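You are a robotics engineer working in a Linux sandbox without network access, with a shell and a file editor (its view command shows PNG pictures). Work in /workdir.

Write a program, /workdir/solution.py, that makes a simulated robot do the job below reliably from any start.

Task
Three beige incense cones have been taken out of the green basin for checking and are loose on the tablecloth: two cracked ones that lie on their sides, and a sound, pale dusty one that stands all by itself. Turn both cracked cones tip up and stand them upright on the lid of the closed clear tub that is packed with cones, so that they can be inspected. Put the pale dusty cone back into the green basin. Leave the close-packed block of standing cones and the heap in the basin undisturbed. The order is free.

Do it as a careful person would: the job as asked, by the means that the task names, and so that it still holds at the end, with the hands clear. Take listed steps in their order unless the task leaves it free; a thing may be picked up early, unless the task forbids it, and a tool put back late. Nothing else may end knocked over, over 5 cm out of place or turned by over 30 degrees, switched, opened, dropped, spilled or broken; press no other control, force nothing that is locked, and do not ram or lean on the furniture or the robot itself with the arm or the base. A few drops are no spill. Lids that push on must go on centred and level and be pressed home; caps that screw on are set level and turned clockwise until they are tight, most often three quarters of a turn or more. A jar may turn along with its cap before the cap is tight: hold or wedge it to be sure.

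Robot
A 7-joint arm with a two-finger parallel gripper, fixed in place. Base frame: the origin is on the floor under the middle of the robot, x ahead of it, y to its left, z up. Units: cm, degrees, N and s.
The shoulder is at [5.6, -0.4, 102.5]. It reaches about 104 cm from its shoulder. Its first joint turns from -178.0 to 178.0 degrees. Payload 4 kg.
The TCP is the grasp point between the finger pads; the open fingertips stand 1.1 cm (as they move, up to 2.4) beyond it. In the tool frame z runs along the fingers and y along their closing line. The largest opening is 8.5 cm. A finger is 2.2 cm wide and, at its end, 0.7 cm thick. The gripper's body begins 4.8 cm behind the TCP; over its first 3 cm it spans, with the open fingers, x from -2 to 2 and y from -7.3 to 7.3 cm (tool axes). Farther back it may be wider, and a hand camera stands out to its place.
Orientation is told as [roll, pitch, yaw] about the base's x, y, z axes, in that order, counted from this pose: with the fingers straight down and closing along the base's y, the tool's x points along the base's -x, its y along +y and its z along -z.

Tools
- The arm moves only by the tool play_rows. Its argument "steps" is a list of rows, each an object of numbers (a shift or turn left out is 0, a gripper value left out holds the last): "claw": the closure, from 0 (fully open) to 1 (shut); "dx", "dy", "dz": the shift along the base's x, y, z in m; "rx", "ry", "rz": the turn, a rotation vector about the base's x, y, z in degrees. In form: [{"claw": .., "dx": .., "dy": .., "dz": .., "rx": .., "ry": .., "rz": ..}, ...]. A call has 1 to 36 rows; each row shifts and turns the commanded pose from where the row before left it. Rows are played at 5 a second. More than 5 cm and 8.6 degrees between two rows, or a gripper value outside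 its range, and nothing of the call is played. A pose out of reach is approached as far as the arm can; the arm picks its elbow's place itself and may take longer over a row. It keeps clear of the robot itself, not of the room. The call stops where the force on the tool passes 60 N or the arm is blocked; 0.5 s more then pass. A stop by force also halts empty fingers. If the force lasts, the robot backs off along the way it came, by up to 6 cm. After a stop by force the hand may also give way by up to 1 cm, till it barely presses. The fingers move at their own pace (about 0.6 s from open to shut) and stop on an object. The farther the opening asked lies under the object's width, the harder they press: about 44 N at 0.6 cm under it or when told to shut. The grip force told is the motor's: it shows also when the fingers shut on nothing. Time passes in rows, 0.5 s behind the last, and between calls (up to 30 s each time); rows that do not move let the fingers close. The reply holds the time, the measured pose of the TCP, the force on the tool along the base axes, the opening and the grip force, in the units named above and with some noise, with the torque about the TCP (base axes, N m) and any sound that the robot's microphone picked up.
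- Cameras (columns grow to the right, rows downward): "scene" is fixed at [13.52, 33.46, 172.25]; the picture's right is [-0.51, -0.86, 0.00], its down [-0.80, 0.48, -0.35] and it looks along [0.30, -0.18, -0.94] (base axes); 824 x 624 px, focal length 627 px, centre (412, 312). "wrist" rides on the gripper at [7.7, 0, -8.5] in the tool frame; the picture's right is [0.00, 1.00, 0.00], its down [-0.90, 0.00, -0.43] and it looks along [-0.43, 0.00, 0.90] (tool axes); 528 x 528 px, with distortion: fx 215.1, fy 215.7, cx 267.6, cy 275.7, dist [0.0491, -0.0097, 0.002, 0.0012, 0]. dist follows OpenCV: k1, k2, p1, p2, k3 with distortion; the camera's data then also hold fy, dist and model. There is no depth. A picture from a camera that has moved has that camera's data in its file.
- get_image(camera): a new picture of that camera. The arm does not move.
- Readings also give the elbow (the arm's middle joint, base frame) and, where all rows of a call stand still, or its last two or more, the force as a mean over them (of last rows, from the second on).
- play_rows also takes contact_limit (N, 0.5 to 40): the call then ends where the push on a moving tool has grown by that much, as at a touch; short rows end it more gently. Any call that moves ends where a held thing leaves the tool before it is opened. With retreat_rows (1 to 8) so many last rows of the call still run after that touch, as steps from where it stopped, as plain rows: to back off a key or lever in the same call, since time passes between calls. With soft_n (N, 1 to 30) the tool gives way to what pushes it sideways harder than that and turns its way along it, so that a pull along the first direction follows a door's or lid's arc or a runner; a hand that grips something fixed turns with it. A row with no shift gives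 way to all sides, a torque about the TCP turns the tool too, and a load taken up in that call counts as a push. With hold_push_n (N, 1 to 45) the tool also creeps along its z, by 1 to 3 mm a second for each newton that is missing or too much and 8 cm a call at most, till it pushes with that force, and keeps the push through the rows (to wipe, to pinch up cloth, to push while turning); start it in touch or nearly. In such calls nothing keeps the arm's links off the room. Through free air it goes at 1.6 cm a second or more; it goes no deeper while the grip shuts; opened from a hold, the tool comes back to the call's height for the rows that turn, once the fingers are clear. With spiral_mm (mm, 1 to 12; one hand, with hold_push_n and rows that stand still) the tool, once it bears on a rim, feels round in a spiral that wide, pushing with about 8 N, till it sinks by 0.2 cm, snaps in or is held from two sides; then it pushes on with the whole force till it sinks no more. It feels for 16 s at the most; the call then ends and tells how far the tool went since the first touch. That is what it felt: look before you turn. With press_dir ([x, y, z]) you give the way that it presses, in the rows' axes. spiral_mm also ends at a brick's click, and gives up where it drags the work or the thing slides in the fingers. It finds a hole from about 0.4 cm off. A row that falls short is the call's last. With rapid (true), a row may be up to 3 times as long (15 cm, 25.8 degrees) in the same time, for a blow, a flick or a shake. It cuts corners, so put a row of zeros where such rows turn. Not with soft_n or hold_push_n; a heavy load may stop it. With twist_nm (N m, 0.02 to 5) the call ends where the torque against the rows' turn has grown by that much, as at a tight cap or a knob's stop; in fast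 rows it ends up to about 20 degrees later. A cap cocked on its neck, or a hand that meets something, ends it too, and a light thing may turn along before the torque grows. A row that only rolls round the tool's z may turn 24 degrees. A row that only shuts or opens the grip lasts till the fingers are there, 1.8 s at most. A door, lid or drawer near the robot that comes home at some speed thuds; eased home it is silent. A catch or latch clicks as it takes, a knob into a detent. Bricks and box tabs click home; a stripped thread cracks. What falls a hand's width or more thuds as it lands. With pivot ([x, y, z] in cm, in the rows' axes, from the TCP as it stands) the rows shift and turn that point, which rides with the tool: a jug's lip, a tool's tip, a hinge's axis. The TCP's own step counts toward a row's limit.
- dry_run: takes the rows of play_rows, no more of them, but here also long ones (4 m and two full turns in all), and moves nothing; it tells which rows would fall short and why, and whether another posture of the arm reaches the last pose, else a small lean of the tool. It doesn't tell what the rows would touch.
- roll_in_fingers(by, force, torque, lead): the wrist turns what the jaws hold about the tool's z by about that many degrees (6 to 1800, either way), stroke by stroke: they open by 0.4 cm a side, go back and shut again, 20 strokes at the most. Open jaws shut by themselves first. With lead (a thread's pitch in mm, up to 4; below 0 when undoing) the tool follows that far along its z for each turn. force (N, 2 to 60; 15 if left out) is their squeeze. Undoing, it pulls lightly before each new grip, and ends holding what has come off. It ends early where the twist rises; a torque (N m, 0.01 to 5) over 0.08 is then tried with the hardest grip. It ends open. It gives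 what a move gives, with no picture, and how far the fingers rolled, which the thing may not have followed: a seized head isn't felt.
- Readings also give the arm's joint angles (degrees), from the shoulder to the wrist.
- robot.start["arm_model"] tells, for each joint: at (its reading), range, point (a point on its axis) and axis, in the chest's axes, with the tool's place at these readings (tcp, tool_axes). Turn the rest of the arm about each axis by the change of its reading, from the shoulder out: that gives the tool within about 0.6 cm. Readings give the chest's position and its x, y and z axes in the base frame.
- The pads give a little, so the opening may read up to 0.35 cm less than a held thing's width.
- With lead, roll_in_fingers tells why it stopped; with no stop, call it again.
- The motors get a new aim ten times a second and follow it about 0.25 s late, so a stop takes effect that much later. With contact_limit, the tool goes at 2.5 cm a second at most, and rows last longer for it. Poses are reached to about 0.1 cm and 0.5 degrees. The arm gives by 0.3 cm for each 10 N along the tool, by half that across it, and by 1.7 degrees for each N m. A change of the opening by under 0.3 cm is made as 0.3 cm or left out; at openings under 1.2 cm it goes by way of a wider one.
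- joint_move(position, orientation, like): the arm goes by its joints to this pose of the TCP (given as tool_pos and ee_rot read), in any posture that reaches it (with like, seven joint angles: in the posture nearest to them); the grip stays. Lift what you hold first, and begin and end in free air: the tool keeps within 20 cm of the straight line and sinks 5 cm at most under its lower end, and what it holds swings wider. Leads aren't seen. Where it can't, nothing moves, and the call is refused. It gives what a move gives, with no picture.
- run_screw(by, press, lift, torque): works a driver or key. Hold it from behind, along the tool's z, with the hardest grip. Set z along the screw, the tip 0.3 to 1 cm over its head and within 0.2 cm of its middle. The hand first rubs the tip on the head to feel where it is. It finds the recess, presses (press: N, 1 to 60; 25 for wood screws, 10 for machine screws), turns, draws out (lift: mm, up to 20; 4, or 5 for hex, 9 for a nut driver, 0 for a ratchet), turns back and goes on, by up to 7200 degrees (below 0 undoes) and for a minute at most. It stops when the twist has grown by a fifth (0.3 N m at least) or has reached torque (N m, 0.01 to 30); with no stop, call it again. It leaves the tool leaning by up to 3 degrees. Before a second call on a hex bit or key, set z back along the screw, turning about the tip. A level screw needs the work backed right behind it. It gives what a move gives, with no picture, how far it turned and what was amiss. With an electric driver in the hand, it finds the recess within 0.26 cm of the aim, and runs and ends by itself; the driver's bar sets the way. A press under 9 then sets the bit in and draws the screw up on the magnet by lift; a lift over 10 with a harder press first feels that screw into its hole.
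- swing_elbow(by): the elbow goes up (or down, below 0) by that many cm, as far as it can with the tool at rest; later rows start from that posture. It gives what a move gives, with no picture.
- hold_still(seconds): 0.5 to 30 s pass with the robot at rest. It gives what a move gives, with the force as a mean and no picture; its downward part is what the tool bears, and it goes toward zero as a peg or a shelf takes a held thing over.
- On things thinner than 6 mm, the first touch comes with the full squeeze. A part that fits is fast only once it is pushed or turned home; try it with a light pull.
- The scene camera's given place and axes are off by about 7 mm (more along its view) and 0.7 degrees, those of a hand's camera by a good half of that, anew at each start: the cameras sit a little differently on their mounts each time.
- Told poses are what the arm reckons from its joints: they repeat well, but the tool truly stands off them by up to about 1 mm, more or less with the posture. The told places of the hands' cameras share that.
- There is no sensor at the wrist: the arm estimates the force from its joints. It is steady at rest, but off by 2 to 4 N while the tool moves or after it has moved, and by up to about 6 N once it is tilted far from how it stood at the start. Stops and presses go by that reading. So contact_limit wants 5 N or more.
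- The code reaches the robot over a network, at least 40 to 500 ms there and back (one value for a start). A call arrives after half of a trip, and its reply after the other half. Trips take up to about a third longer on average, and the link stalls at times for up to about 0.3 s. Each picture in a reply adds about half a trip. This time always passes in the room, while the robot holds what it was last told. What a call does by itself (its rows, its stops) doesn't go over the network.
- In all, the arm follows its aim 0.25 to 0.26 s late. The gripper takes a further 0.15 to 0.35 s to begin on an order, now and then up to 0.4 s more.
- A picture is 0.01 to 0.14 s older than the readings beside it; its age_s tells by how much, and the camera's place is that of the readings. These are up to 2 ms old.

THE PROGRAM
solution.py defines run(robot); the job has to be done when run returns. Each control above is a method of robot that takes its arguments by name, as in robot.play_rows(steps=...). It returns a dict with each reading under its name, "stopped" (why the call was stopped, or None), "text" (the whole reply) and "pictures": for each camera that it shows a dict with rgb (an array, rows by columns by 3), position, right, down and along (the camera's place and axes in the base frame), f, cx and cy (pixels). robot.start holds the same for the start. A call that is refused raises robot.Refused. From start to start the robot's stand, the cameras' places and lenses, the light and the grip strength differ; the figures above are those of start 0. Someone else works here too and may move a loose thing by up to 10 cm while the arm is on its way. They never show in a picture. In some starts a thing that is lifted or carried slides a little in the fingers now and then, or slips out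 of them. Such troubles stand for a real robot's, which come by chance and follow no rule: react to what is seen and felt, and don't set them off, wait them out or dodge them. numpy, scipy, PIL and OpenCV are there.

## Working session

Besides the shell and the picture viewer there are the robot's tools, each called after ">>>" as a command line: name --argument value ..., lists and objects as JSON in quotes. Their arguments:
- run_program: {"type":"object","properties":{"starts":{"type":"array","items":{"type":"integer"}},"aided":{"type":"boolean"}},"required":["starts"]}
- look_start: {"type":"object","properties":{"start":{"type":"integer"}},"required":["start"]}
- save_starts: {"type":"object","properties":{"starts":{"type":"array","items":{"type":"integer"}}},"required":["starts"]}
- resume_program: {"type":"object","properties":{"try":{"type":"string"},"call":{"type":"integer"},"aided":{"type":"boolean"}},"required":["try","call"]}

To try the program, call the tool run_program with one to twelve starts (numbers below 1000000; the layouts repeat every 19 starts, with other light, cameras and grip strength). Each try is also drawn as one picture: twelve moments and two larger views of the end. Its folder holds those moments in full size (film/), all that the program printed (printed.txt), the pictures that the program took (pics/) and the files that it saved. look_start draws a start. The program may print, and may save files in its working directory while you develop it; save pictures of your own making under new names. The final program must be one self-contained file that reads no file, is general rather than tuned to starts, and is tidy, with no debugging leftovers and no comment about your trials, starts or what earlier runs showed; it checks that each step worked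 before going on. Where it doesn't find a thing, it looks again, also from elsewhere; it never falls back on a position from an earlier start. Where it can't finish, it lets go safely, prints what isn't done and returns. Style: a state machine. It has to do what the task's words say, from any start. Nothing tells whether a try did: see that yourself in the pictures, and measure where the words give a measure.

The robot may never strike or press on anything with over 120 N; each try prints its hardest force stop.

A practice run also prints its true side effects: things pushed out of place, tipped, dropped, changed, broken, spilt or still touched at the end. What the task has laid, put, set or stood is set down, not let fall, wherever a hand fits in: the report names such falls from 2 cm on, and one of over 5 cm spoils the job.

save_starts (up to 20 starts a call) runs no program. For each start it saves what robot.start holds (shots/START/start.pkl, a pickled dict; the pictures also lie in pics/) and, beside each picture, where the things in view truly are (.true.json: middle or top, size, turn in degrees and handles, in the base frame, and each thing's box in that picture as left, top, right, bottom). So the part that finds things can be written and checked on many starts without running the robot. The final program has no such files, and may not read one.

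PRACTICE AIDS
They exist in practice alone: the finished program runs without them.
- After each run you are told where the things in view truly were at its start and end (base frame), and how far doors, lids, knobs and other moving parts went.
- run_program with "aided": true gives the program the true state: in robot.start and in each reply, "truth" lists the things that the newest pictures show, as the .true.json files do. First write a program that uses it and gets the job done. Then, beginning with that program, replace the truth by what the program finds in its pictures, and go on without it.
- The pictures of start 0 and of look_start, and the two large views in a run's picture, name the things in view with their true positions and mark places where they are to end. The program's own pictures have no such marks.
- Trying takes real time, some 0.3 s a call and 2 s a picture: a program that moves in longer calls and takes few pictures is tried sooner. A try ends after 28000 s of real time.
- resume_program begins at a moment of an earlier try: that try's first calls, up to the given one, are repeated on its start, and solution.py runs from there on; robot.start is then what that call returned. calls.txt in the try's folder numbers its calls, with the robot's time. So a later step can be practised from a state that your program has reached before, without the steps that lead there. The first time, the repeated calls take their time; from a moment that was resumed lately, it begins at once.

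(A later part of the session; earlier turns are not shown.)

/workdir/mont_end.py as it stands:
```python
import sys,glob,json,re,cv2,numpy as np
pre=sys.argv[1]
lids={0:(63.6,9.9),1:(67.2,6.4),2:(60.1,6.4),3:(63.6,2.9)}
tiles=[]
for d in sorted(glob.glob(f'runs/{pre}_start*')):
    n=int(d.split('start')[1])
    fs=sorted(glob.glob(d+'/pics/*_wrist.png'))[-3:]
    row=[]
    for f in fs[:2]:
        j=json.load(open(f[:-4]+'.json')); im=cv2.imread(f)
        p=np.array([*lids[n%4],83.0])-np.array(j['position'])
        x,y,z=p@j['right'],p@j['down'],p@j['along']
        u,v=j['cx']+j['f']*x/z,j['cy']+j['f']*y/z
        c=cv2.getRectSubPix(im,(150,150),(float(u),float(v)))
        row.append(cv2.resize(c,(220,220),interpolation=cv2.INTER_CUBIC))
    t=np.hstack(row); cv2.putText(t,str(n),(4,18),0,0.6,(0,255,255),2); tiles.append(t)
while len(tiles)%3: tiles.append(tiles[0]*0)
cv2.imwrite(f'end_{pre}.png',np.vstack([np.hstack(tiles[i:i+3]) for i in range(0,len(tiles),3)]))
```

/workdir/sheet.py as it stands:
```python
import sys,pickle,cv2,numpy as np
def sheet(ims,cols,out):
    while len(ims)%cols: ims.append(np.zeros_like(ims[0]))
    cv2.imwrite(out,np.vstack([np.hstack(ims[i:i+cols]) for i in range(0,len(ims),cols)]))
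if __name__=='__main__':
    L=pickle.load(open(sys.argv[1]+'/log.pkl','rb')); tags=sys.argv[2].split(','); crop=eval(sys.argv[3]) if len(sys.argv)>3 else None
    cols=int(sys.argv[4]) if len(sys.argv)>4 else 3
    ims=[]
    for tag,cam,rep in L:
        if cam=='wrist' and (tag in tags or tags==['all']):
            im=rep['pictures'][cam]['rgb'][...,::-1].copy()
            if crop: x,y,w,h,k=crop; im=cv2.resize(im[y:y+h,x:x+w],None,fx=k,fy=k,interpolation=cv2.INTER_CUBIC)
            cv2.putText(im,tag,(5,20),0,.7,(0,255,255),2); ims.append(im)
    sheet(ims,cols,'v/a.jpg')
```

View /workdir/end_018.png

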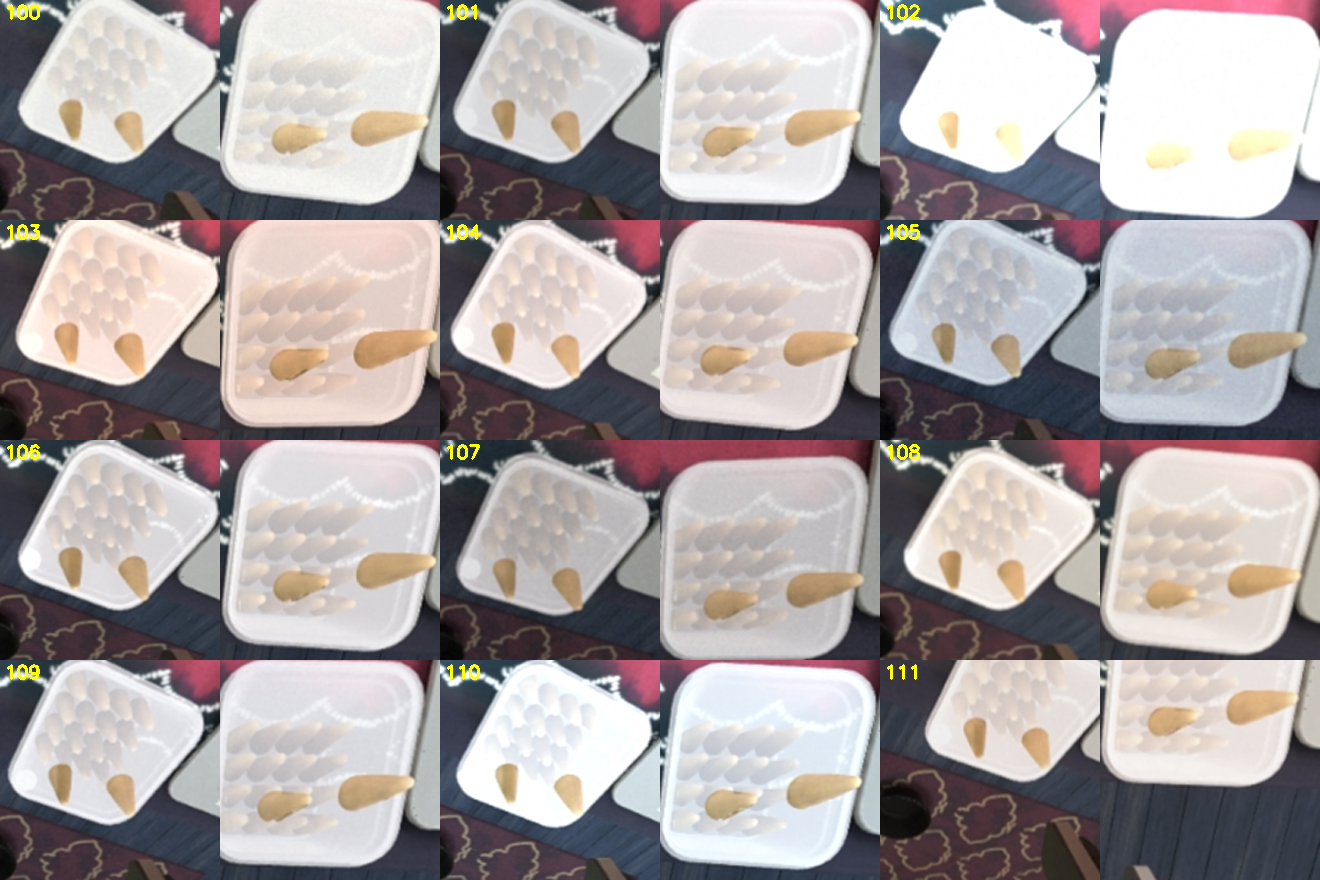

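>>> run_program --starts '[1517,4242,9031,20764,58113,77770,131459,262148,404207,555556,718281,987655]'

```text
start 1517: the program ran to its end; ended at 176 s after 106 calls; force stops 0; side effects: none; picture: runs/019_start1517/film.png
truly, at the start (base frame, cm): cracked cone middle [59.4, 16.8, 76.6], turned -44.0 degrees; tub lid middle [67.2, 6.4, 81.7], turned -45.0 degrees; cracked cone middle [59.5, 23.9, 76.6], turned -71.0 degrees; dusty cone middle [48.8, 20.5, 78.1], turned -45.0 degrees; basin middle [37.4, 38.9, 80.6], turned -45.0 degrees; incense cone middle [40.6, 29.4, 79.0], turned -105.0 degrees; broken cone middle [37.9, 27.7, 78.3], turned 89.0 degrees; broken cone middle [37.0, 29.1, 78.5], turned 35.0 degrees; incense cone middle [35.7, 29.5, 78.8], turned 109.0 degrees; incense cone middle [38.3, 29.1, 78.2], turned -149.0 degrees; incense cone middle [36.2, 28.2, 77.9], turned 59.0 degrees; broken cone middle [36.6, 30.7, 78.5], turned -149.0 degrees; incense cone middle [40.2, 32.5, 78.5], turned -154.0 degrees; broken cone middle [35.4, 32.8, 79.0], turned 26.0 degrees; broken cone middle [35.4, 31.8, 78.5], turned 130.0 degrees; incense cone middle [42.3, 30.7, 77.8], turned -174.0 degrees
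truly, at the end (base frame, cm): cracked cone middle [67.8, 3.5, 83.9], turned -31.0 degrees; tub lid middle [67.2, 6.4, 81.7], turned -45.0 degrees; cracked cone middle [63.9, 6.3, 83.9], turned -140.0 degrees; dusty cone middle [43.8, 34.6, 79.8], turned -74.0 degrees; basin middle [37.4, 38.9, 80.6], turned -45.0 degrees; incense cone middle [40.6, 29.4, 79.0], turned -105.0 degrees; incense cone middle [43.6, 31.0, 77.7], turned 141.0 degrees; incense cone middle [42.3, 30.7, 77.8], turned -174.0 degrees; incense cone middle [44.9, 32.8, 78.8], turned -106.0 degrees; incense cone middle [46.0, 34.7, 78.6], turned 59.0 degrees; incense cone middle [45.3, 31.9, 77.4], turned -22.0 degrees; broken cone middle [37.9, 27.7, 78.3], turned 89.0 degrees; incense cone middle [40.8, 30.0, 77.3], turned 144.0 degrees; incense cone middle [40.2, 32.5, 78.5], turned -154.0 degrees; incense cone middle [43.1, 32.4, 77.5], turned 18.0 degrees; incense cone middle [47.2, 34.8, 77.4], turned -7.0 degrees
Done: both cracked cones stand on the lid, and the dusty one is in the basin.

start 4242: the program ran to its end; ended at 191 s after 109 calls; force stops 0; side effects: none; picture: runs/019_start4242/film.png
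truly, at the start (base frame, cm): cracked cone middle [55.9, 20.3, 76.6], turned -44.0 degrees; tub lid middle [63.6, 9.9, 81.7], turned -45.0 degrees; cracked cone middle [56.0, 27.5, 76.6], turned -71.0 degrees; dusty cone middle [45.2, 24.1, 78.1], turned -45.0 degrees; basin middle [33.8, 42.5, 80.6], turned -45.0 degrees; incense cone middle [25.2, 45.9, 79.3], turned 100.0 degrees; incense cone middle [23.7, 47.4, 78.6], turned -86.0 degrees; incense cone middle [26.0, 43.5, 78.6], turned 93.0 degrees; incense cone middle [28.1, 40.3, 79.0], turned -152.0 degrees; incense cone middle [24.1, 40.4, 78.5], turned -104.0 degrees; incense cone middle [24.4, 44.9, 78.8], turned 16.0 degrees; incense cone middle [28.7, 46.1, 79.4], turned -43.0 degrees; incense cone middle [23.7, 46.2, 78.7], turned -40.0 degrees; incense cone middle [25.4, 48.0, 78.9], turned 53.0 degrees; incense cone middle [24.4, 41.6, 78.6], turned 106.0 degrees; incense cone middle [26.2, 35.6, 78.4], turned -165.0 degrees
truly, at the end (base frame, cm): cracked cone middle [64.4, 7.3, 83.9], turned -28.0 degrees; tub lid middle [63.7, 10.0, 81.7], turned -45.0 degrees; cracked cone middle [60.5, 9.6, 83.9], turned -136.0 degrees; dusty cone middle [36.6, 37.9, 79.3], turned -85.0 degrees; basin middle [33.8, 42.5, 80.6], turned -45.0 degrees; incense cone middle [37.1, 33.0, 79.0], turned -107.0 degrees; incense cone middle [38.8, 34.2, 77.8], turned -176.0 degrees; incense cone middle [41.3, 36.3, 78.8], turned -109.0 degrees; incense cone middle [42.5, 38.2, 78.5], turned 58.0 degrees; broken cone middle [34.4, 31.3, 78.3], turned 89.0 degrees; incense cone middle [37.2, 33.5, 77.3], turned 144.0 degrees; incense cone middle [36.6, 36.0, 78.5], turned -154.0 degrees; incense cone middle [39.6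, 35.9, 77.5], turned 25.0 degrees; incense cone middle [34.7, 32.6, 78.2], turned -149.0 degrees; broken cone middle [33.5, 32.6, 78.5], turned 35.0 degrees; incense cone middle [43.7, 39.2, 78.2], turned 94.0 degrees
Done: both cracked cones stand on the lid, and the dusty one is in the basin.

start 9031: the program ran to its end; ended at 158 s after 107 calls; force stops 0; side effects: none; picture: runs/019_start9031/film.png
truly, at the start (base frame, cm): cracked cone middle [59.4, 16.8, 76.6], turned -44.0 degrees; tub lid middle [67.2, 6.4, 81.7], turned -45.0 degrees; cracked cone middle [59.5, 23.9, 76.6], turned -71.0 degrees; dusty cone middle [48.8, 20.5, 78.1], turned -45.0 degrees; basin middle [37.4, 38.9, 80.6], turned -45.0 degrees; incense cone middle [40.6, 29.4, 79.0], turned -105.0 degrees; broken cone middle [37.9, 27.7, 78.3], turned 89.0 degrees; broken cone middle [37.0, 29.1, 78.5], turned 35.0 degrees; incense cone middle [43.6, 31.0, 77.7], turned 141.0 degrees; incense cone middle [42.3, 30.7, 77.8], turned -174.0 degrees; incense cone middle [38.3, 29.1, 78.2], turned -149.0 degrees; incense cone middle [40.2, 32.5, 78.5], turned -154.0 degrees; incense cone middle [44.9, 32.8, 78.8], turned -106.0 degrees; incense cone middle [40.8, 30.0, 77.3], turned 144.0 degrees; incense cone middle [35.7, 29.5, 78.8], turned 109.0 degrees; incense cone middle [46.0, 34.7, 78.6], turned 59.0 degrees
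truly, at the end (base frame, cm): cracked cone middle [67.9, 3.6, 83.9], turned -32.0 degrees; tub lid middle [67.2, 6.4, 81.7], turned -45.0 degrees; cracked cone middle [63.9, 6.2, 83.9], turned -140.0 degrees; dusty cone middle [41.5, 34.2, 80.9], turned -44.0 degrees; basin middle [37.4, 38.9, 80.6], turned -45.0 degrees; incense cone middle [40.6, 29.4, 79.0], turned -105.0 degrees; incense cone middle [43.6, 31.0, 77.7], turned 141.0 degrees; incense cone middle [42.3, 30.7, 77.8], turned -174.0 degrees; incense cone middle [44.9, 32.8, 78.8], turned -106.0 degrees; incense cone middle [46.0, 34.7, 78.6], turned 59.0 degrees; incense cone middle [45.3, 31.9, 77.4], turned -22.0 degrees; broken cone middle [37.9, 27.7, 78.3], turned 89.0 degrees; incense cone middle [40.8, 30.0, 77.3], turned 144.0 degrees; incense cone middle [40.2, 32.5, 78.5], turned -154.0 degrees; incense cone middle [43.1, 32.4, 77.5], turned 18.0 degrees; incense cone middle [47.2, 34.8, 77.4], turned -7.0 degrees
Done: both cracked cones stand on the lid, and the dusty one is in the basin.

start 20764: the program ran to its end; ended at 200 s after 106 calls; force stops 0; side effects: none; picture: runs/019_start20764/film.png
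truly, at the start (base frame, cm): cracked cone middle [59.4, 16.8, 76.6], turned -44.0 degrees; tub lid middle [67.2, 6.4, 81.7], turned -45.0 degrees; cracked cone middle [59.6, 23.9, 76.6], turned -71.0 degrees; dusty cone middle [48.8, 20.5, 78.1], turned -45.0 degrees; basin middle [37.4, 38.9, 80.6], turned -45.0 degrees
truly, at the end (base frame, cm): cracked cone middle [68.1, 3.7, 83.9], turned -34.0 degrees; tub lid middle [67.2, 6.4, 81.7], turned -45.0 degrees; cracked cone middle [64.2, 6.5, 83.9], turned -140.0 degrees; dusty cone middle [42.8, 33.3, 79.5], turned -144.0 degrees; basin middle [37.4, 38.9, 80.6], turned -45.0 degrees; incense cone middle [40.6, 29.4, 79.0], turned -105.0 degrees; incense cone middle [43.6, 31.0, 77.7], turned 141.0 degrees; incense cone middle [42.3, 30.7, 77.8], turned -174.0 degrees; incense cone middle [44.9, 32.8, 78.8], turned -106.0 degrees; incense cone middle [46.0, 34.6, 78.6], turned 59.0 degrees; broken cone middle [37.9, 27.7, 78.3], turned 89.0 degrees; incense cone middle [40.8, 30.0, 77.3], turned 144.0 degrees; incense cone middle [40.2, 32.5, 78.5], turned -154.0 degrees; incense cone middle [43.1, 32.4, 77.5], turned 18.0 degrees; incense cone middle [38.3, 29.0, 78.2], turned -149.0 degrees; broken cone middle [37.0, 29.1, 78.5], turned 35.0 degrees
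Done: both cracked cones stand on the lid, and the dusty one is in the basin.

start 58113: the program ran to its end; ended at 171 s after 109 calls; force stops 0; side effects: none; picture: runs/019_start58113/film.png
truly, at the start (base frame, cm): cracked cone middle [52.4, 16.8, 76.6], turned -44.0 degrees; tub lid middle [60.1, 6.4, 81.7], turned -45.0 degrees; cracked cone middle [52.5, 23.9, 76.6], turned -71.0 degrees; dusty cone middle [41.7, 20.5, 78.1], turned -45.0 degrees; basin middle [30.3, 38.9, 80.6], turned -45.0 degrees; incense cone middle [22.6, 32.1, 78.4], turned -165.0 degrees; incense cone middle [24.6, 36.8, 79.0], turned -152.0 degrees; incense cone middle [25.2, 33.2, 78.6], turned 149.0 degrees; incense cone middle [26.0, 32.7, 79.2], turned -112.0 degrees; incense cone middle [20.6, 36.9, 78.5], turned -104.0 degrees; incense cone middle [21.7, 42.3, 79.3], turned 100.0 degrees; incense cone middle [22.5, 39.9, 78.6], turned 93.0 degrees; incense cone middle [24.6, 34.1, 78.1], turned 162.0 degrees; incense cone middle [20.0, 35.1, 77.9], turned -129.0 degrees; incense cone middle [23.9, 37.2, 78.0], turned 116.0 degrees; broken cone middle [28.4, 32.8, 79.0], turned 26.0 degrees
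truly, at the end (base frame, cm): cracked cone middle [60.9, 3.8, 83.9], turned -31.0 degrees; tub lid middle [60.1, 6.4, 81.7], turned -45.0 degrees; cracked cone middle [57.1, 6.3, 83.9], turned -141.0 degrees; dusty cone middle [35.7, 33.5, 79.6], turned -110.0 degrees; basin middle [30.3, 38.9, 80.6], turned -45.0 degrees; incense cone middle [33.6, 29.4, 79.0], turned -105.0 degrees; incense cone middle [35.3, 30.7, 77.8], turned -174.0 degrees; incense cone middle [37.8, 32.8, 78.8], turned -106.0 degrees; incense cone middle [38.9, 34.6, 78.6], turned 59.0 degrees; broken cone middle [30.8, 27.7, 78.3], turned 89.0 degrees; incense cone middle [33.7, 30.0, 77.3], turned 144.0 degrees; incense cone middle [33.1, 32.5, 78.5], turned -154.0 degrees; incense cone middle [36.0, 32.4, 77.5], turned 18.0 degrees; incense cone middle [31.2, 29.0, 78.2], turned -149.0 degrees; incense cone middle [40.1, 35.6, 78.2], turned 96.0 degrees; broken cone middle [30.0, 29.1, 78.5], turned 35.0 degrees
Done: both cracked cones stand on the lid, and the dusty one is in the basin.

start 77770: the program ran to its end; ended at 161 s after 107 calls; force stops 0; side effects: none; picture: runs/019_start77770/film.png
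truly, at the start (base frame, cm): cracked cone middle [52.4, 16.8, 76.6], turned -44.0 degrees; tub lid middle [60.1, 6.4, 81.7], turned -45.0 degrees; cracked cone middle [52.5, 23.9, 76.6], turned -71.0 degrees; dusty cone middle [41.7, 20.5, 78.1], turned -45.0 degrees; basin middle [30.3, 38.9, 80.6], turned -45.0 degrees; incense cone middle [26.0, 32.7, 79.2], turned -112.0 degrees; broken cone middle [28.4, 32.8, 79.0], turned 26.0 degrees; incense cone middle [22.6, 32.1, 78.4], turned -165.0 degrees; incense cone middle [28.7, 29.5, 78.8], turned 109.0 degrees; incense cone middle [25.2, 33.2, 78.6], turned 149.0 degrees; broken cone middle [28.3, 31.8, 78.5], turned 130.0 degrees; broken cone middle [29.5, 30.7, 78.5], turned -149.0 degrees; incense cone middle [24.5, 36.8, 79.0], turned -152.0 degrees; broken cone middle [30.0, 29.1, 78.5], turned 35.0 degrees; incense cone middle [24.6, 34.1, 78.1], turned 162.0 degrees; incense cone middle [29.1, 28.2, 77.9], turned 59.0 degrees
truly, at the end (base frame, cm): cracked cone middle [61.0, 3.8, 83.9], turned -31.0 degrees; tub lid middle [60.1, 6.4, 81.7], turned -45.0 degrees; cracked cone middle [56.8, 6.4, 83.9], turned -140.0 degrees; dusty cone middle [34.4, 34.2, 80.6], turned -31.0 degrees; basin middle [30.3, 38.9, 80.6], turned -45.0 degrees; incense cone middle [33.6, 29.4, 79.0], turned -105.0 degrees; incense cone middle [36.5, 31.0, 77.7], turned 141.0 degrees; incense cone middle [35.3, 30.7, 77.8], turned -174.0 degrees; incense cone middle [37.8, 32.8, 78.8], turned -106.0 degrees; incense cone middle [38.9, 34.7, 78.6], turned 59.0 degrees; incense cone middle [38.2, 31.9, 77.4], turned -22.0 degrees; broken cone middle [30.8, 27.7, 78.3], turned 89.0 degrees; incense cone middle [33.7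, 30.0, 77.3], turned 144.0 degrees; incense cone middle [33.1, 32.5, 78.5], turned -154.0 degrees; incense cone middle [36.0, 32.4, 77.5], turned 18.0 degrees; incense cone middle [40.1, 34.8, 77.4], turned -7.0 degrees
Done: both cracked cones stand on the lid, and the dusty one is in the basin.

start 131459: the program ran to its end; ended at 156 s after 108 calls; force stops 0; side effects: none; picture: runs/019_start131459/film.png
truly, at the start (base frame, cm): cracked cone middle [52.4, 16.8, 76.6], turned -44.0 degrees; tub lid middle [60.1, 6.4, 81.7], turned -45.0 degrees; cracked cone middle [52.5, 23.9, 76.6], turned -71.0 degrees; dusty cone middle [41.7, 20.5, 78.1], turned -45.0 degrees; basin middle [30.3, 38.9, 80.6], turned -45.0 degrees; broken cone middle [28.4, 32.8, 79.0], turned 26.0 degrees; incense cone middle [33.1, 32.5, 78.5], turned -154.0 degrees; incense cone middle [30.9, 36.8, 78.8], turned -1.0 degrees; incense cone middle [34.4, 37.1, 79.1], turned -115.0 degrees; incense cone middle [36.3, 36.1, 78.6], turned -128.0 degrees; incense cone middle [33.6, 29.4, 79.0], turned -105.0 degrees; incense cone middle [38.9, 34.6, 78.6], turned 59.0 degrees; incense cone middle [32.5, 38.9, 78.6], turned -70.0 degrees; broken cone middle [29.5, 30.7, 78.5], turned -149.0 degrees; incense cone middle [32.1, 37.1, 78.1], turned 49.0 degrees; incense cone middle [28.8, 38.1, 79.1], turned -34.0 degrees
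truly, at the end (base frame, cm): cracked cone middle [60.9, 3.8, 83.9], turned -32.0 degrees; tub lid middle [60.1, 6.4, 81.7], turned -45.0 degrees; cracked cone middle [56.9, 6.3, 83.9], turned -139.0 degrees; dusty cone middle [35.8, 33.5, 79.5], turned -115.0 degrees; basin middle [30.3, 38.9, 80.6], turned -45.0 degrees; incense cone middle [33.6, 29.4, 79.0], turned -105.0 degrees; incense cone middle [35.3, 30.7, 77.8], turned -174.0 degrees; incense cone middle [37.8, 32.8, 78.8], turned -106.0 degrees; incense cone middle [38.9, 34.6, 78.6], turned 59.0 degrees; broken cone middle [30.8, 27.7, 78.3], turned 89.0 degrees; incense cone middle [33.7, 30.0, 77.3], turned 144.0 degrees; incense cone middle [33.1, 32.5, 78.5], turned -154.0 degrees; incense cone middle [36.0, 32.4, 77.5], turned 18.0 degrees; incense cone middle [31.2, 29.0, 78.2], turned -149.0 degrees; incense cone middle [40.1, 35.6, 78.2], turned 96.0 degrees; broken cone middle [30.0, 29.1, 78.5], turned 35.0 degrees
Done: both cracked cones stand on the lid, and the dusty one is in the basin.

start 262148: the program ran to its end; ended at 156 s after 106 calls; force stops 0; side effects: none; picture: runs/019_start262148/film.png
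truly, at the start (base frame, cm): cracked cone middle [55.9, 20.3, 76.6], turned -44.0 degrees; tub lid middle [63.6, 9.9, 81.7], turned -45.0 degrees; cracked cone middle [56.0, 27.5, 76.6], turned -71.0 degrees; dusty cone middle [45.3, 24.0, 78.1], turned -45.0 degrees; basin middle [33.9, 42.5, 80.6], turned -45.0 degrees; incense cone middle [42.5, 38.2, 78.6], turned 59.0 degrees; incense cone middle [41.3, 36.3, 78.8], turned -106.0 degrees; incense cone middle [37.1, 32.9, 79.0], turned -105.0 degrees; incense cone middle [40.1, 34.6, 77.7], turned 141.0 degrees; incense cone middle [36.6, 36.0, 78.5], turned -154.0 degrees; incense cone middle [38.8, 34.2, 77.8], turned -174.0 degrees; incense cone middle [43.7, 40.9, 79.0], turned 68.0 degrees; incense cone middle [41.8, 35.4, 77.4], turned -22.0 degrees; incense cone middle [39.9, 39.6, 78.6], turned -128.0 degrees; incense cone middle [43.7, 39.1, 78.2], turned 97.0 degrees; incense cone middle [39.6, 35.9, 77.5], turned 18.0 degrees
truly, at the end (base frame, cm): cracked cone middle [64.8, 7.3, 83.9], turned -28.0 degrees; tub lid middle [63.6, 9.9, 81.7], turned -45.0 degrees; cracked cone middle [60.5, 9.7, 83.9], turned -135.0 degrees; dusty cone middle [37.6, 37.4, 80.8], turned -47.0 degrees; basin middle [33.9, 42.5, 80.6], turned -45.0 degrees; incense cone middle [37.1, 32.9, 79.0], turned -105.0 degrees; incense cone middle [40.1, 34.6, 77.7], turned 141.0 degrees; incense cone middle [38.8, 34.2, 77.8], turned -174.0 degrees; incense cone middle [41.3, 36.3, 78.8], turned -106.0 degrees; incense cone middle [42.5, 38.2, 78.6], turned 59.0 degrees; incense cone middle [41.8, 35.4, 77.4], turned -22.0 degrees; broken cone middle [34.4, 31.3, 78.3], turned 89.0 degrees; incense cone middle [37.3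, 33.5, 77.3], turned 144.0 degrees; incense cone middle [36.6, 36.0, 78.5], turned -154.0 degrees; incense cone middle [39.6, 35.9, 77.5], turned 18.0 degrees; incense cone middle [43.7, 38.4, 77.4], turned -7.0 degrees
Done: both cracked cones stand on the lid, and the dusty one is in the basin.

start 404207: the program ran to its end; ended at 154 s after 106 calls; force stops 0; side effects: none; picture: runs/019_start404207/film.png
truly, at the start (base frame, cm): cracked cone middle [55.9, 20.3, 76.6], turned -44.0 degrees; tub lid middle [63.6, 9.9, 81.7], turned -45.0 degrees; cracked cone middle [56.0, 27.5, 76.6], turned -71.0 degrees; dusty cone middle [45.2, 24.1, 78.1], turned -45.0 degrees; basin middle [33.8, 42.5, 80.6], turned -45.0 degrees; broken cone middle [34.4, 31.3, 78.3], turned 89.0 degrees; incense cone middle [37.1, 33.0, 79.0], turned -105.0 degrees; broken cone middle [33.5, 32.6, 78.5], turned 35.0 degrees; incense cone middle [32.7, 31.7, 77.9], turned 59.0 degrees; incense cone middle [32.2, 33.1, 78.8], turned 109.0 degrees; incense cone middle [34.7, 32.6, 78.2], turned -149.0 degrees; broken cone middle [33.0, 34.3, 78.5], turned -149.0 degrees; incense cone middle [37.3, 33.5, 77.3], turned 144.0 degrees; incense cone middle [34.2, 32.4, 77.2], turned 65.0 degrees; incense cone middle [36.6, 36.0, 78.5], turned -154.0 degrees; incense cone middle [38.8, 34.2, 77.8], turned -174.0 degrees
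truly, at the end (base frame, cm): cracked cone middle [64.6, 7.3, 83.9], turned -27.0 degrees; tub lid middle [63.6, 9.9, 81.7], turned -45.0 degrees; cracked cone middle [60.2, 9.4, 83.9], turned -135.0 degrees; dusty cone middle [38.8, 36.6, 79.8], turned -29.0 degrees; basin middle [33.8, 42.5, 80.6], turned -45.0 degrees; incense cone middle [37.1, 33.0, 79.0], turned -105.0 degrees; incense cone middle [40.1, 34.6, 77.7], turned 141.0 degrees; incense cone middle [38.8, 34.2, 77.8], turned -174.0 degrees; incense cone middle [41.3, 36.3, 78.8], turned -106.0 degrees; incense cone middle [42.5, 38.2, 78.6], turned 59.0 degrees; incense cone middle [41.7, 35.4, 77.4], turned -22.0 degrees; broken cone middle [34.4, 31.3, 78.3], turned 89.0 degrees; incense cone middle [37.3, 33.5, 77.3], turned 144.0 degrees; incense cone middle [36.6, 36.0, 78.5], turned -154.0 degrees; incense cone middle [39.6, 36.0, 77.5], turned 18.0 degrees; incense cone middle [43.7, 38.4, 77.4], turned -7.0 degrees
Done: both cracked cones stand on the lid, and the dusty one is in the basin.

start 555556: the program ran to its end; ended at 177 s after 107 calls; force stops 0; side effects: none; picture: runs/019_start555556/film.png
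truly, at the start (base frame, cm): cracked cone middle [52.4, 16.8, 76.6], turned -44.0 degrees; tub lid middle [60.1, 6.4, 81.7], turned -45.0 degrees; cracked cone middle [52.5, 23.9, 76.6], turned -71.0 degrees; dusty cone middle [41.7, 20.5, 78.1], turned -45.0 degrees; basin middle [30.3, 38.9, 80.6], turned -45.0 degrees; incense cone middle [20.6, 36.9, 78.5], turned -104.0 degrees; incense cone middle [22.6, 32.1, 78.4], turned -165.0 degrees; incense cone middle [22.5, 39.9, 78.6], turned 93.0 degrees; incense cone middle [21.7, 42.4, 79.3], turned 100.0 degrees; incense cone middle [24.5, 36.8, 79.0], turned -152.0 degrees; incense cone middle [20.0, 35.1, 77.9], turned -129.0 degrees; incense cone middle [20.2, 43.8, 78.6], turned -86.0 degrees; incense cone middle [20.9, 38.1, 78.6], turned 106.0 degrees; incense cone middle [20.9, 41.3, 78.8], turned 16.0 degrees; incense cone middle [23.9, 37.2, 78.0], turned 116.0 degrees; incense cone middle [25.2, 33.2, 78.6], turned 149.0 degrees
truly, at the end (base frame, cm): cracked cone middle [61.1, 3.5, 83.9], turned -32.0 degrees; tub lid middle [60.1, 6.4, 81.7], turned -45.0 degrees; cracked cone middle [57.0, 6.3, 83.9], turned -140.0 degrees; dusty cone middle [35.7, 34.6, 80.8], turned -46.0 degrees; basin middle [30.3, 38.9, 80.6], turned -45.0 degrees; incense cone middle [33.6, 29.4, 79.0], turned -105.0 degrees; incense cone middle [35.3, 30.7, 77.8], turned -174.0 degrees; incense cone middle [37.8, 32.8, 78.8], turned -106.0 degrees; incense cone middle [38.9, 34.7, 78.6], turned 59.0 degrees; broken cone middle [30.8, 27.7, 78.3], turned 89.0 degrees; incense cone middle [33.7, 30.0, 77.3], turned 144.0 degrees; incense cone middle [33.1, 32.5, 78.5], turned -154.0 degrees; incense cone middle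 [36.0, 32.4, 77.5], turned 18.0 degrees; incense cone middle [31.2, 29.1, 78.2], turned -149.0 degrees; incense cone middle [40.1, 35.6, 78.2], turned 96.0 degrees; broken cone middle [30.0, 29.1, 78.5], turned 35.0 degrees
Done: both cracked cones stand on the lid, and the dusty one is in the basin.

start 718281: the program ran to its end; ended at 180 s after 107 calls; force stops 0; side effects: none; picture: runs/019_start718281/film.png
truly, at the start (base frame, cm): cracked cone middle [55.9, 20.3, 76.6], turned -44.0 degrees; tub lid middle [63.6, 9.9, 81.7], turned -45.0 degrees; cracked cone middle [56.0, 27.5, 76.6], turned -71.0 degrees; dusty cone middle [45.2, 24.1, 78.1], turned -45.0 degrees; basin middle [33.8, 42.5, 80.6], turned -45.0 degrees; incense cone middle [32.2, 33.1, 78.8], turned 109.0 degrees; incense cone middle [37.1, 33.0, 79.0], turned -105.0 degrees; broken cone middle [33.5, 32.6, 78.5], turned 35.0 degrees; broken cone middle [31.9, 36.4, 79.0], turned 26.0 degrees; broken cone middle [33.0, 34.3, 78.5], turned -149.0 degrees; broken cone middle [34.4, 31.3, 78.3], turned 89.0 degrees; incense cone middle [36.6, 36.0, 78.5], turned -154.0 degrees; incense cone middle [34.7, 32.6, 78.2], turned -149.0 degrees; broken cone middle [31.8, 35.4, 78.5], turned 130.0 degrees; incense cone middle [29.5, 36.2, 79.2], turned -112.0 degrees; incense cone middle [32.7, 31.7, 77.9], turned 59.0 degrees
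truly, at the end (base frame, cm): cracked cone middle [64.8, 7.3, 83.9], turned -27.0 degrees; tub lid middle [63.6, 10.0, 81.7], turned -45.0 degrees; cracked cone middle [60.3, 9.7, 83.9], turned -137.0 degrees; dusty cone middle [37.6, 37.4, 80.8], turned -46.0 degrees; basin middle [33.8, 42.5, 80.6], turned -45.0 degrees; incense cone middle [37.1, 33.0, 79.0], turned -105.0 degrees; incense cone middle [40.1, 34.6, 77.7], turned 141.0 degrees; incense cone middle [38.8, 34.2, 77.8], turned -174.0 degrees; incense cone middle [41.3, 36.3, 78.8], turned -106.0 degrees; incense cone middle [42.5, 38.2, 78.6], turned 59.0 degrees; incense cone middle [41.7, 35.4, 77.4], turned -22.0 degrees; broken cone middle [34.4, 31.3, 78.3], turned 89.0 degrees; incense cone middle [37.2, 33.5, 77.3], turned 144.0 degrees; incense cone middle [36.6, 36.0, 78.5], turned -154.0 degrees; incense cone middle [39.6, 36.0, 77.5], turned 18.0 degrees; incense cone middle [43.7, 38.4, 77.4], turned -7.0 degrees
Done: both cracked cones stand on the lid, and the dusty one is in the basin.

start 987655: the program ran to its end; ended at 210 s after 107 calls; force stops 0; side effects: none; picture: runs/019_start987655/film.png
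truly, at the start (base frame, cm): cracked cone middle [59.4, 16.8, 76.6], turned -44.0 degrees; tub lid middle [67.2, 6.4, 81.7], turned -45.0 degrees; cracked cone middle [59.5, 23.9, 76.6], turned -71.0 degrees; dusty cone middle [48.8, 20.5, 78.1], turned -45.0 degrees; basin middle [37.4, 38.9, 80.6], turned -45.0 degrees; incense cone middle [63.1, 6.4, 78.3], turned -40.0 degrees; incense cone middle [64.4, 5.0, 78.3], turned 0.0 degrees
truly, at the end (base frame, cm): cracked cone middle [68.1, 3.9, 83.9], turned -32.0 degrees; tub lid middle [67.2, 6.4, 81.7], turned -45.0 degrees; cracked cone middle [64.1, 6.3, 83.9], turned -139.0 degrees; dusty cone middle [40.3, 34.7, 79.4], turned -99.0 degrees; basin middle [37.4, 38.9, 80.6], turned -45.0 degrees; incense cone middle [40.6, 29.4, 79.0], turned -105.0 degrees; incense cone middle [43.6, 31.0, 77.7], turned 141.0 degrees; incense cone middle [42.3, 30.7, 77.8], turned -174.0 degrees; incense cone middle [44.9, 32.8, 78.8], turned -106.0 degrees; incense cone middle [46.0, 34.7, 78.6], turned 59.0 degrees; incense cone middle [45.3, 31.9, 77.4], turned -22.0 degrees; broken cone middle [37.9, 27.7, 78.3], turned 89.0 degrees; incense cone middle [40.8, 30.0, 77.3], turned 144.0 degrees; incense cone middle [40.2, 32.5, 78.5], turned -154.0 degrees; incense cone middle [43.1, 32.4, 77.5], turned 17.0 degrees; incense cone middle [47.2, 34.8, 77.4], turned -7.0 degrees
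Done: both cracked cones stand on the lid, and the dusty one is in the basin.
```

```bash
cd /workdir && sed -i 's/n=int(d.split(.start.)\[1\])/n=int(d.split("start")[1]); k={1517:1,4242:0,9031:1,20764:1,58113:2,77770:2,131459:2,262148:0,404207:0,555556:2,718281:0,987655:1}.get(n,n%4)/; s/lids\[n%4\]/lids[k]/' mont_end.py && python3 mont_end.py 019 && sed -n 70,84p runs/019_start4242/calls.txt | cut -c1-200; md5sum solution.py final.py runs/019_start4242/solution.py; cat rq.py | head -30
```

```text
70 120.9 s play_rows
71 122.8 s play_rows
72 124.6 s play_rows
73 125.0 s get_image
74 127.2 s play_rows
75 127.5 s get_image
76 129.8 s play_rows
77 130.2 s get_image
78 132.7 s dry_run
79 134.4 s play_rows
80 140.0 s play_rows
81 140.4 s get_image
82 141.7 s play_rows
83 143.6 s play_rows
84 143.9 s get_image
ad93d7bd211084095a02813daaad3d87  solution.py
ad93d7bd211084095a02813daaad3d87  final.py
ad93d7bd211084095a02813daaad3d87  runs/019_start4242/solution.py
"""offline helpers: rebuild views from a run folder's pics/*.json and trace.txt"""
import json,glob,re,sys,time
exec(open('/workdir/final.py').read())
from sheet import sheet
np.set_printoptions(precision=2,suppress=True,linewidth=200)
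class Run:
    def __init__(s,prefix):
        s.dir=sorted(glob.glob(f'/workdir/runs/{prefix}'))[-1]; s.text=open(s.dir+'/trace.txt').read()
        m=re.search(r'table ([\d.]+) .*cpu [\d.]+ \[(.*?)\] \[(.*?)\]',s.text)
        s.mounts={'wrist':np.zeros(6),'scene':np.zeros(6)}
        if m: s.table=float(m[1]); s.mounts={'wrist':np.array(m[2].split(),float),'scene':np.array(m[3].split(),float)}
        files=sorted(glob.glob(s.dir+'/pics/*.png'))[2:]; s.pics={}; tag='';gap=8.5;k=0
        for l in s.text.split('\n'):
            if l.startswith('== '): tag=l[3:]
            g=re.search(r'gap ([\d.]+) \[',l)
            if g: gap=float(g[1])
            m=re.match(r'  (\d+) pic (\w+)',l)
            if m: s.pics[int(m[1])]=(tag,m[2],files[k],gap); k+=1
    def ids(s,tag=None,cam='wrist'): return [i for i,p in s.pics.items() if p[1]==cam and tag in(None,p[0])]
    def view(s,i):
        tag,cam,f,gap=s.pics[i]; p=json.load(open(f[:-3]+'json')); p['rgb']=cv2.imread(f)[...,::-1].copy()
        h=Hand.__new__(Hand); h.mounts=s.mounts; h.gap=gap
        if cam=='wrist':
            A=np.column_stack([p['right'],p['down'],p['along']]); B=np.array([[0,1,0],[-.9,0,-.43],[-.43,0,.9]]).T
            B/=np.linalg.norm(B,axis=0); h.axes=Rotation.from_matrix(A@B.T).as_matrix()
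            h.pose=Pose(np.array(p['position'])-h.axes@HAND_CAMERA,azimuth_of(h.axes[:,1])+90,float(np.degrees(np.arctan2(-h.axes[2,0],-h.axes[2,2]))))
        s.hand=h
        return h.view(cam,{'pictures':{cam:p}})
def bgr(v): return v.rgb[...,::-1].copy()
def label(im,t): cv2.putText(im,str(t),(5,20),0,.7,(0,255,255),2); return im
```

View /workdir/end_019.png

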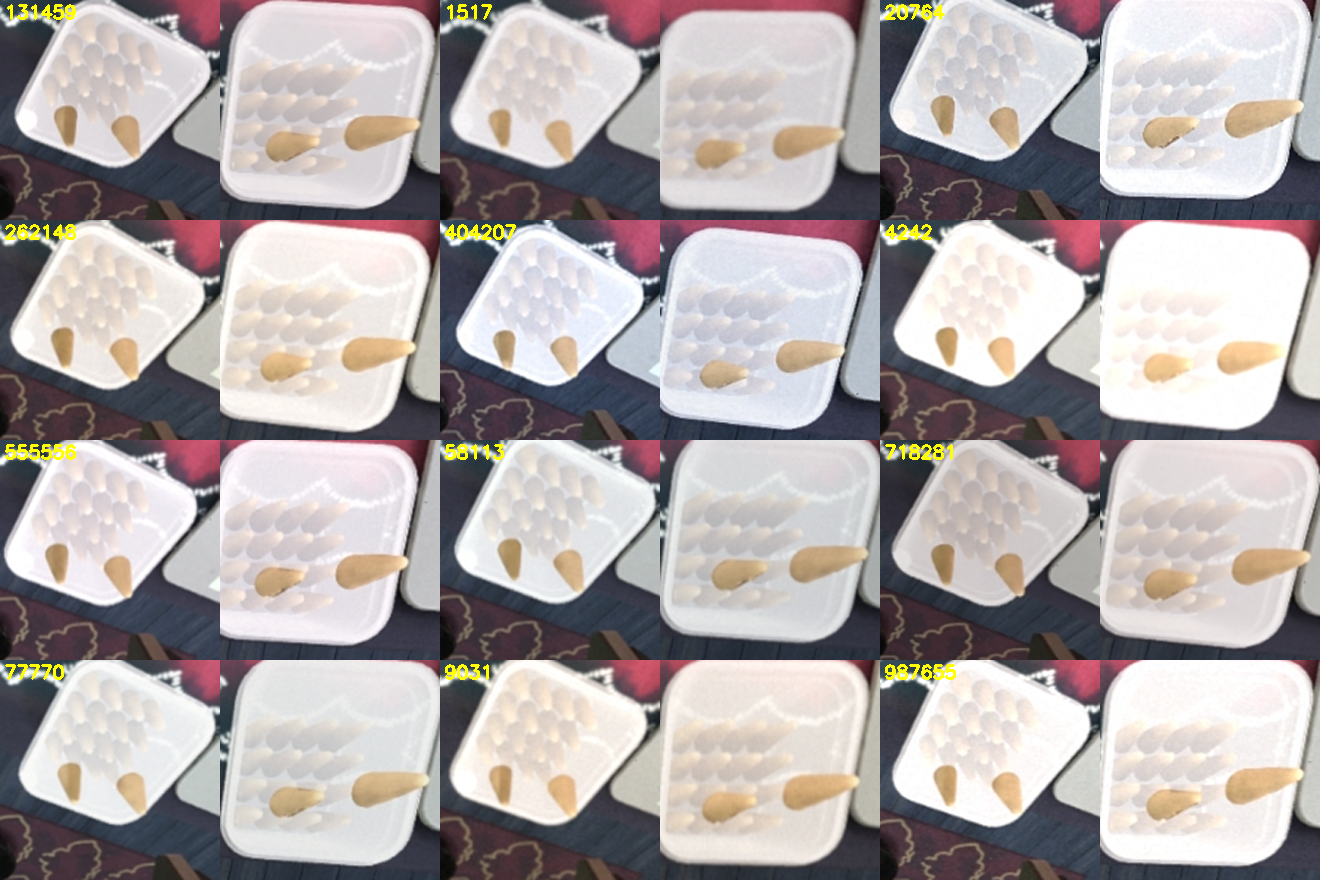

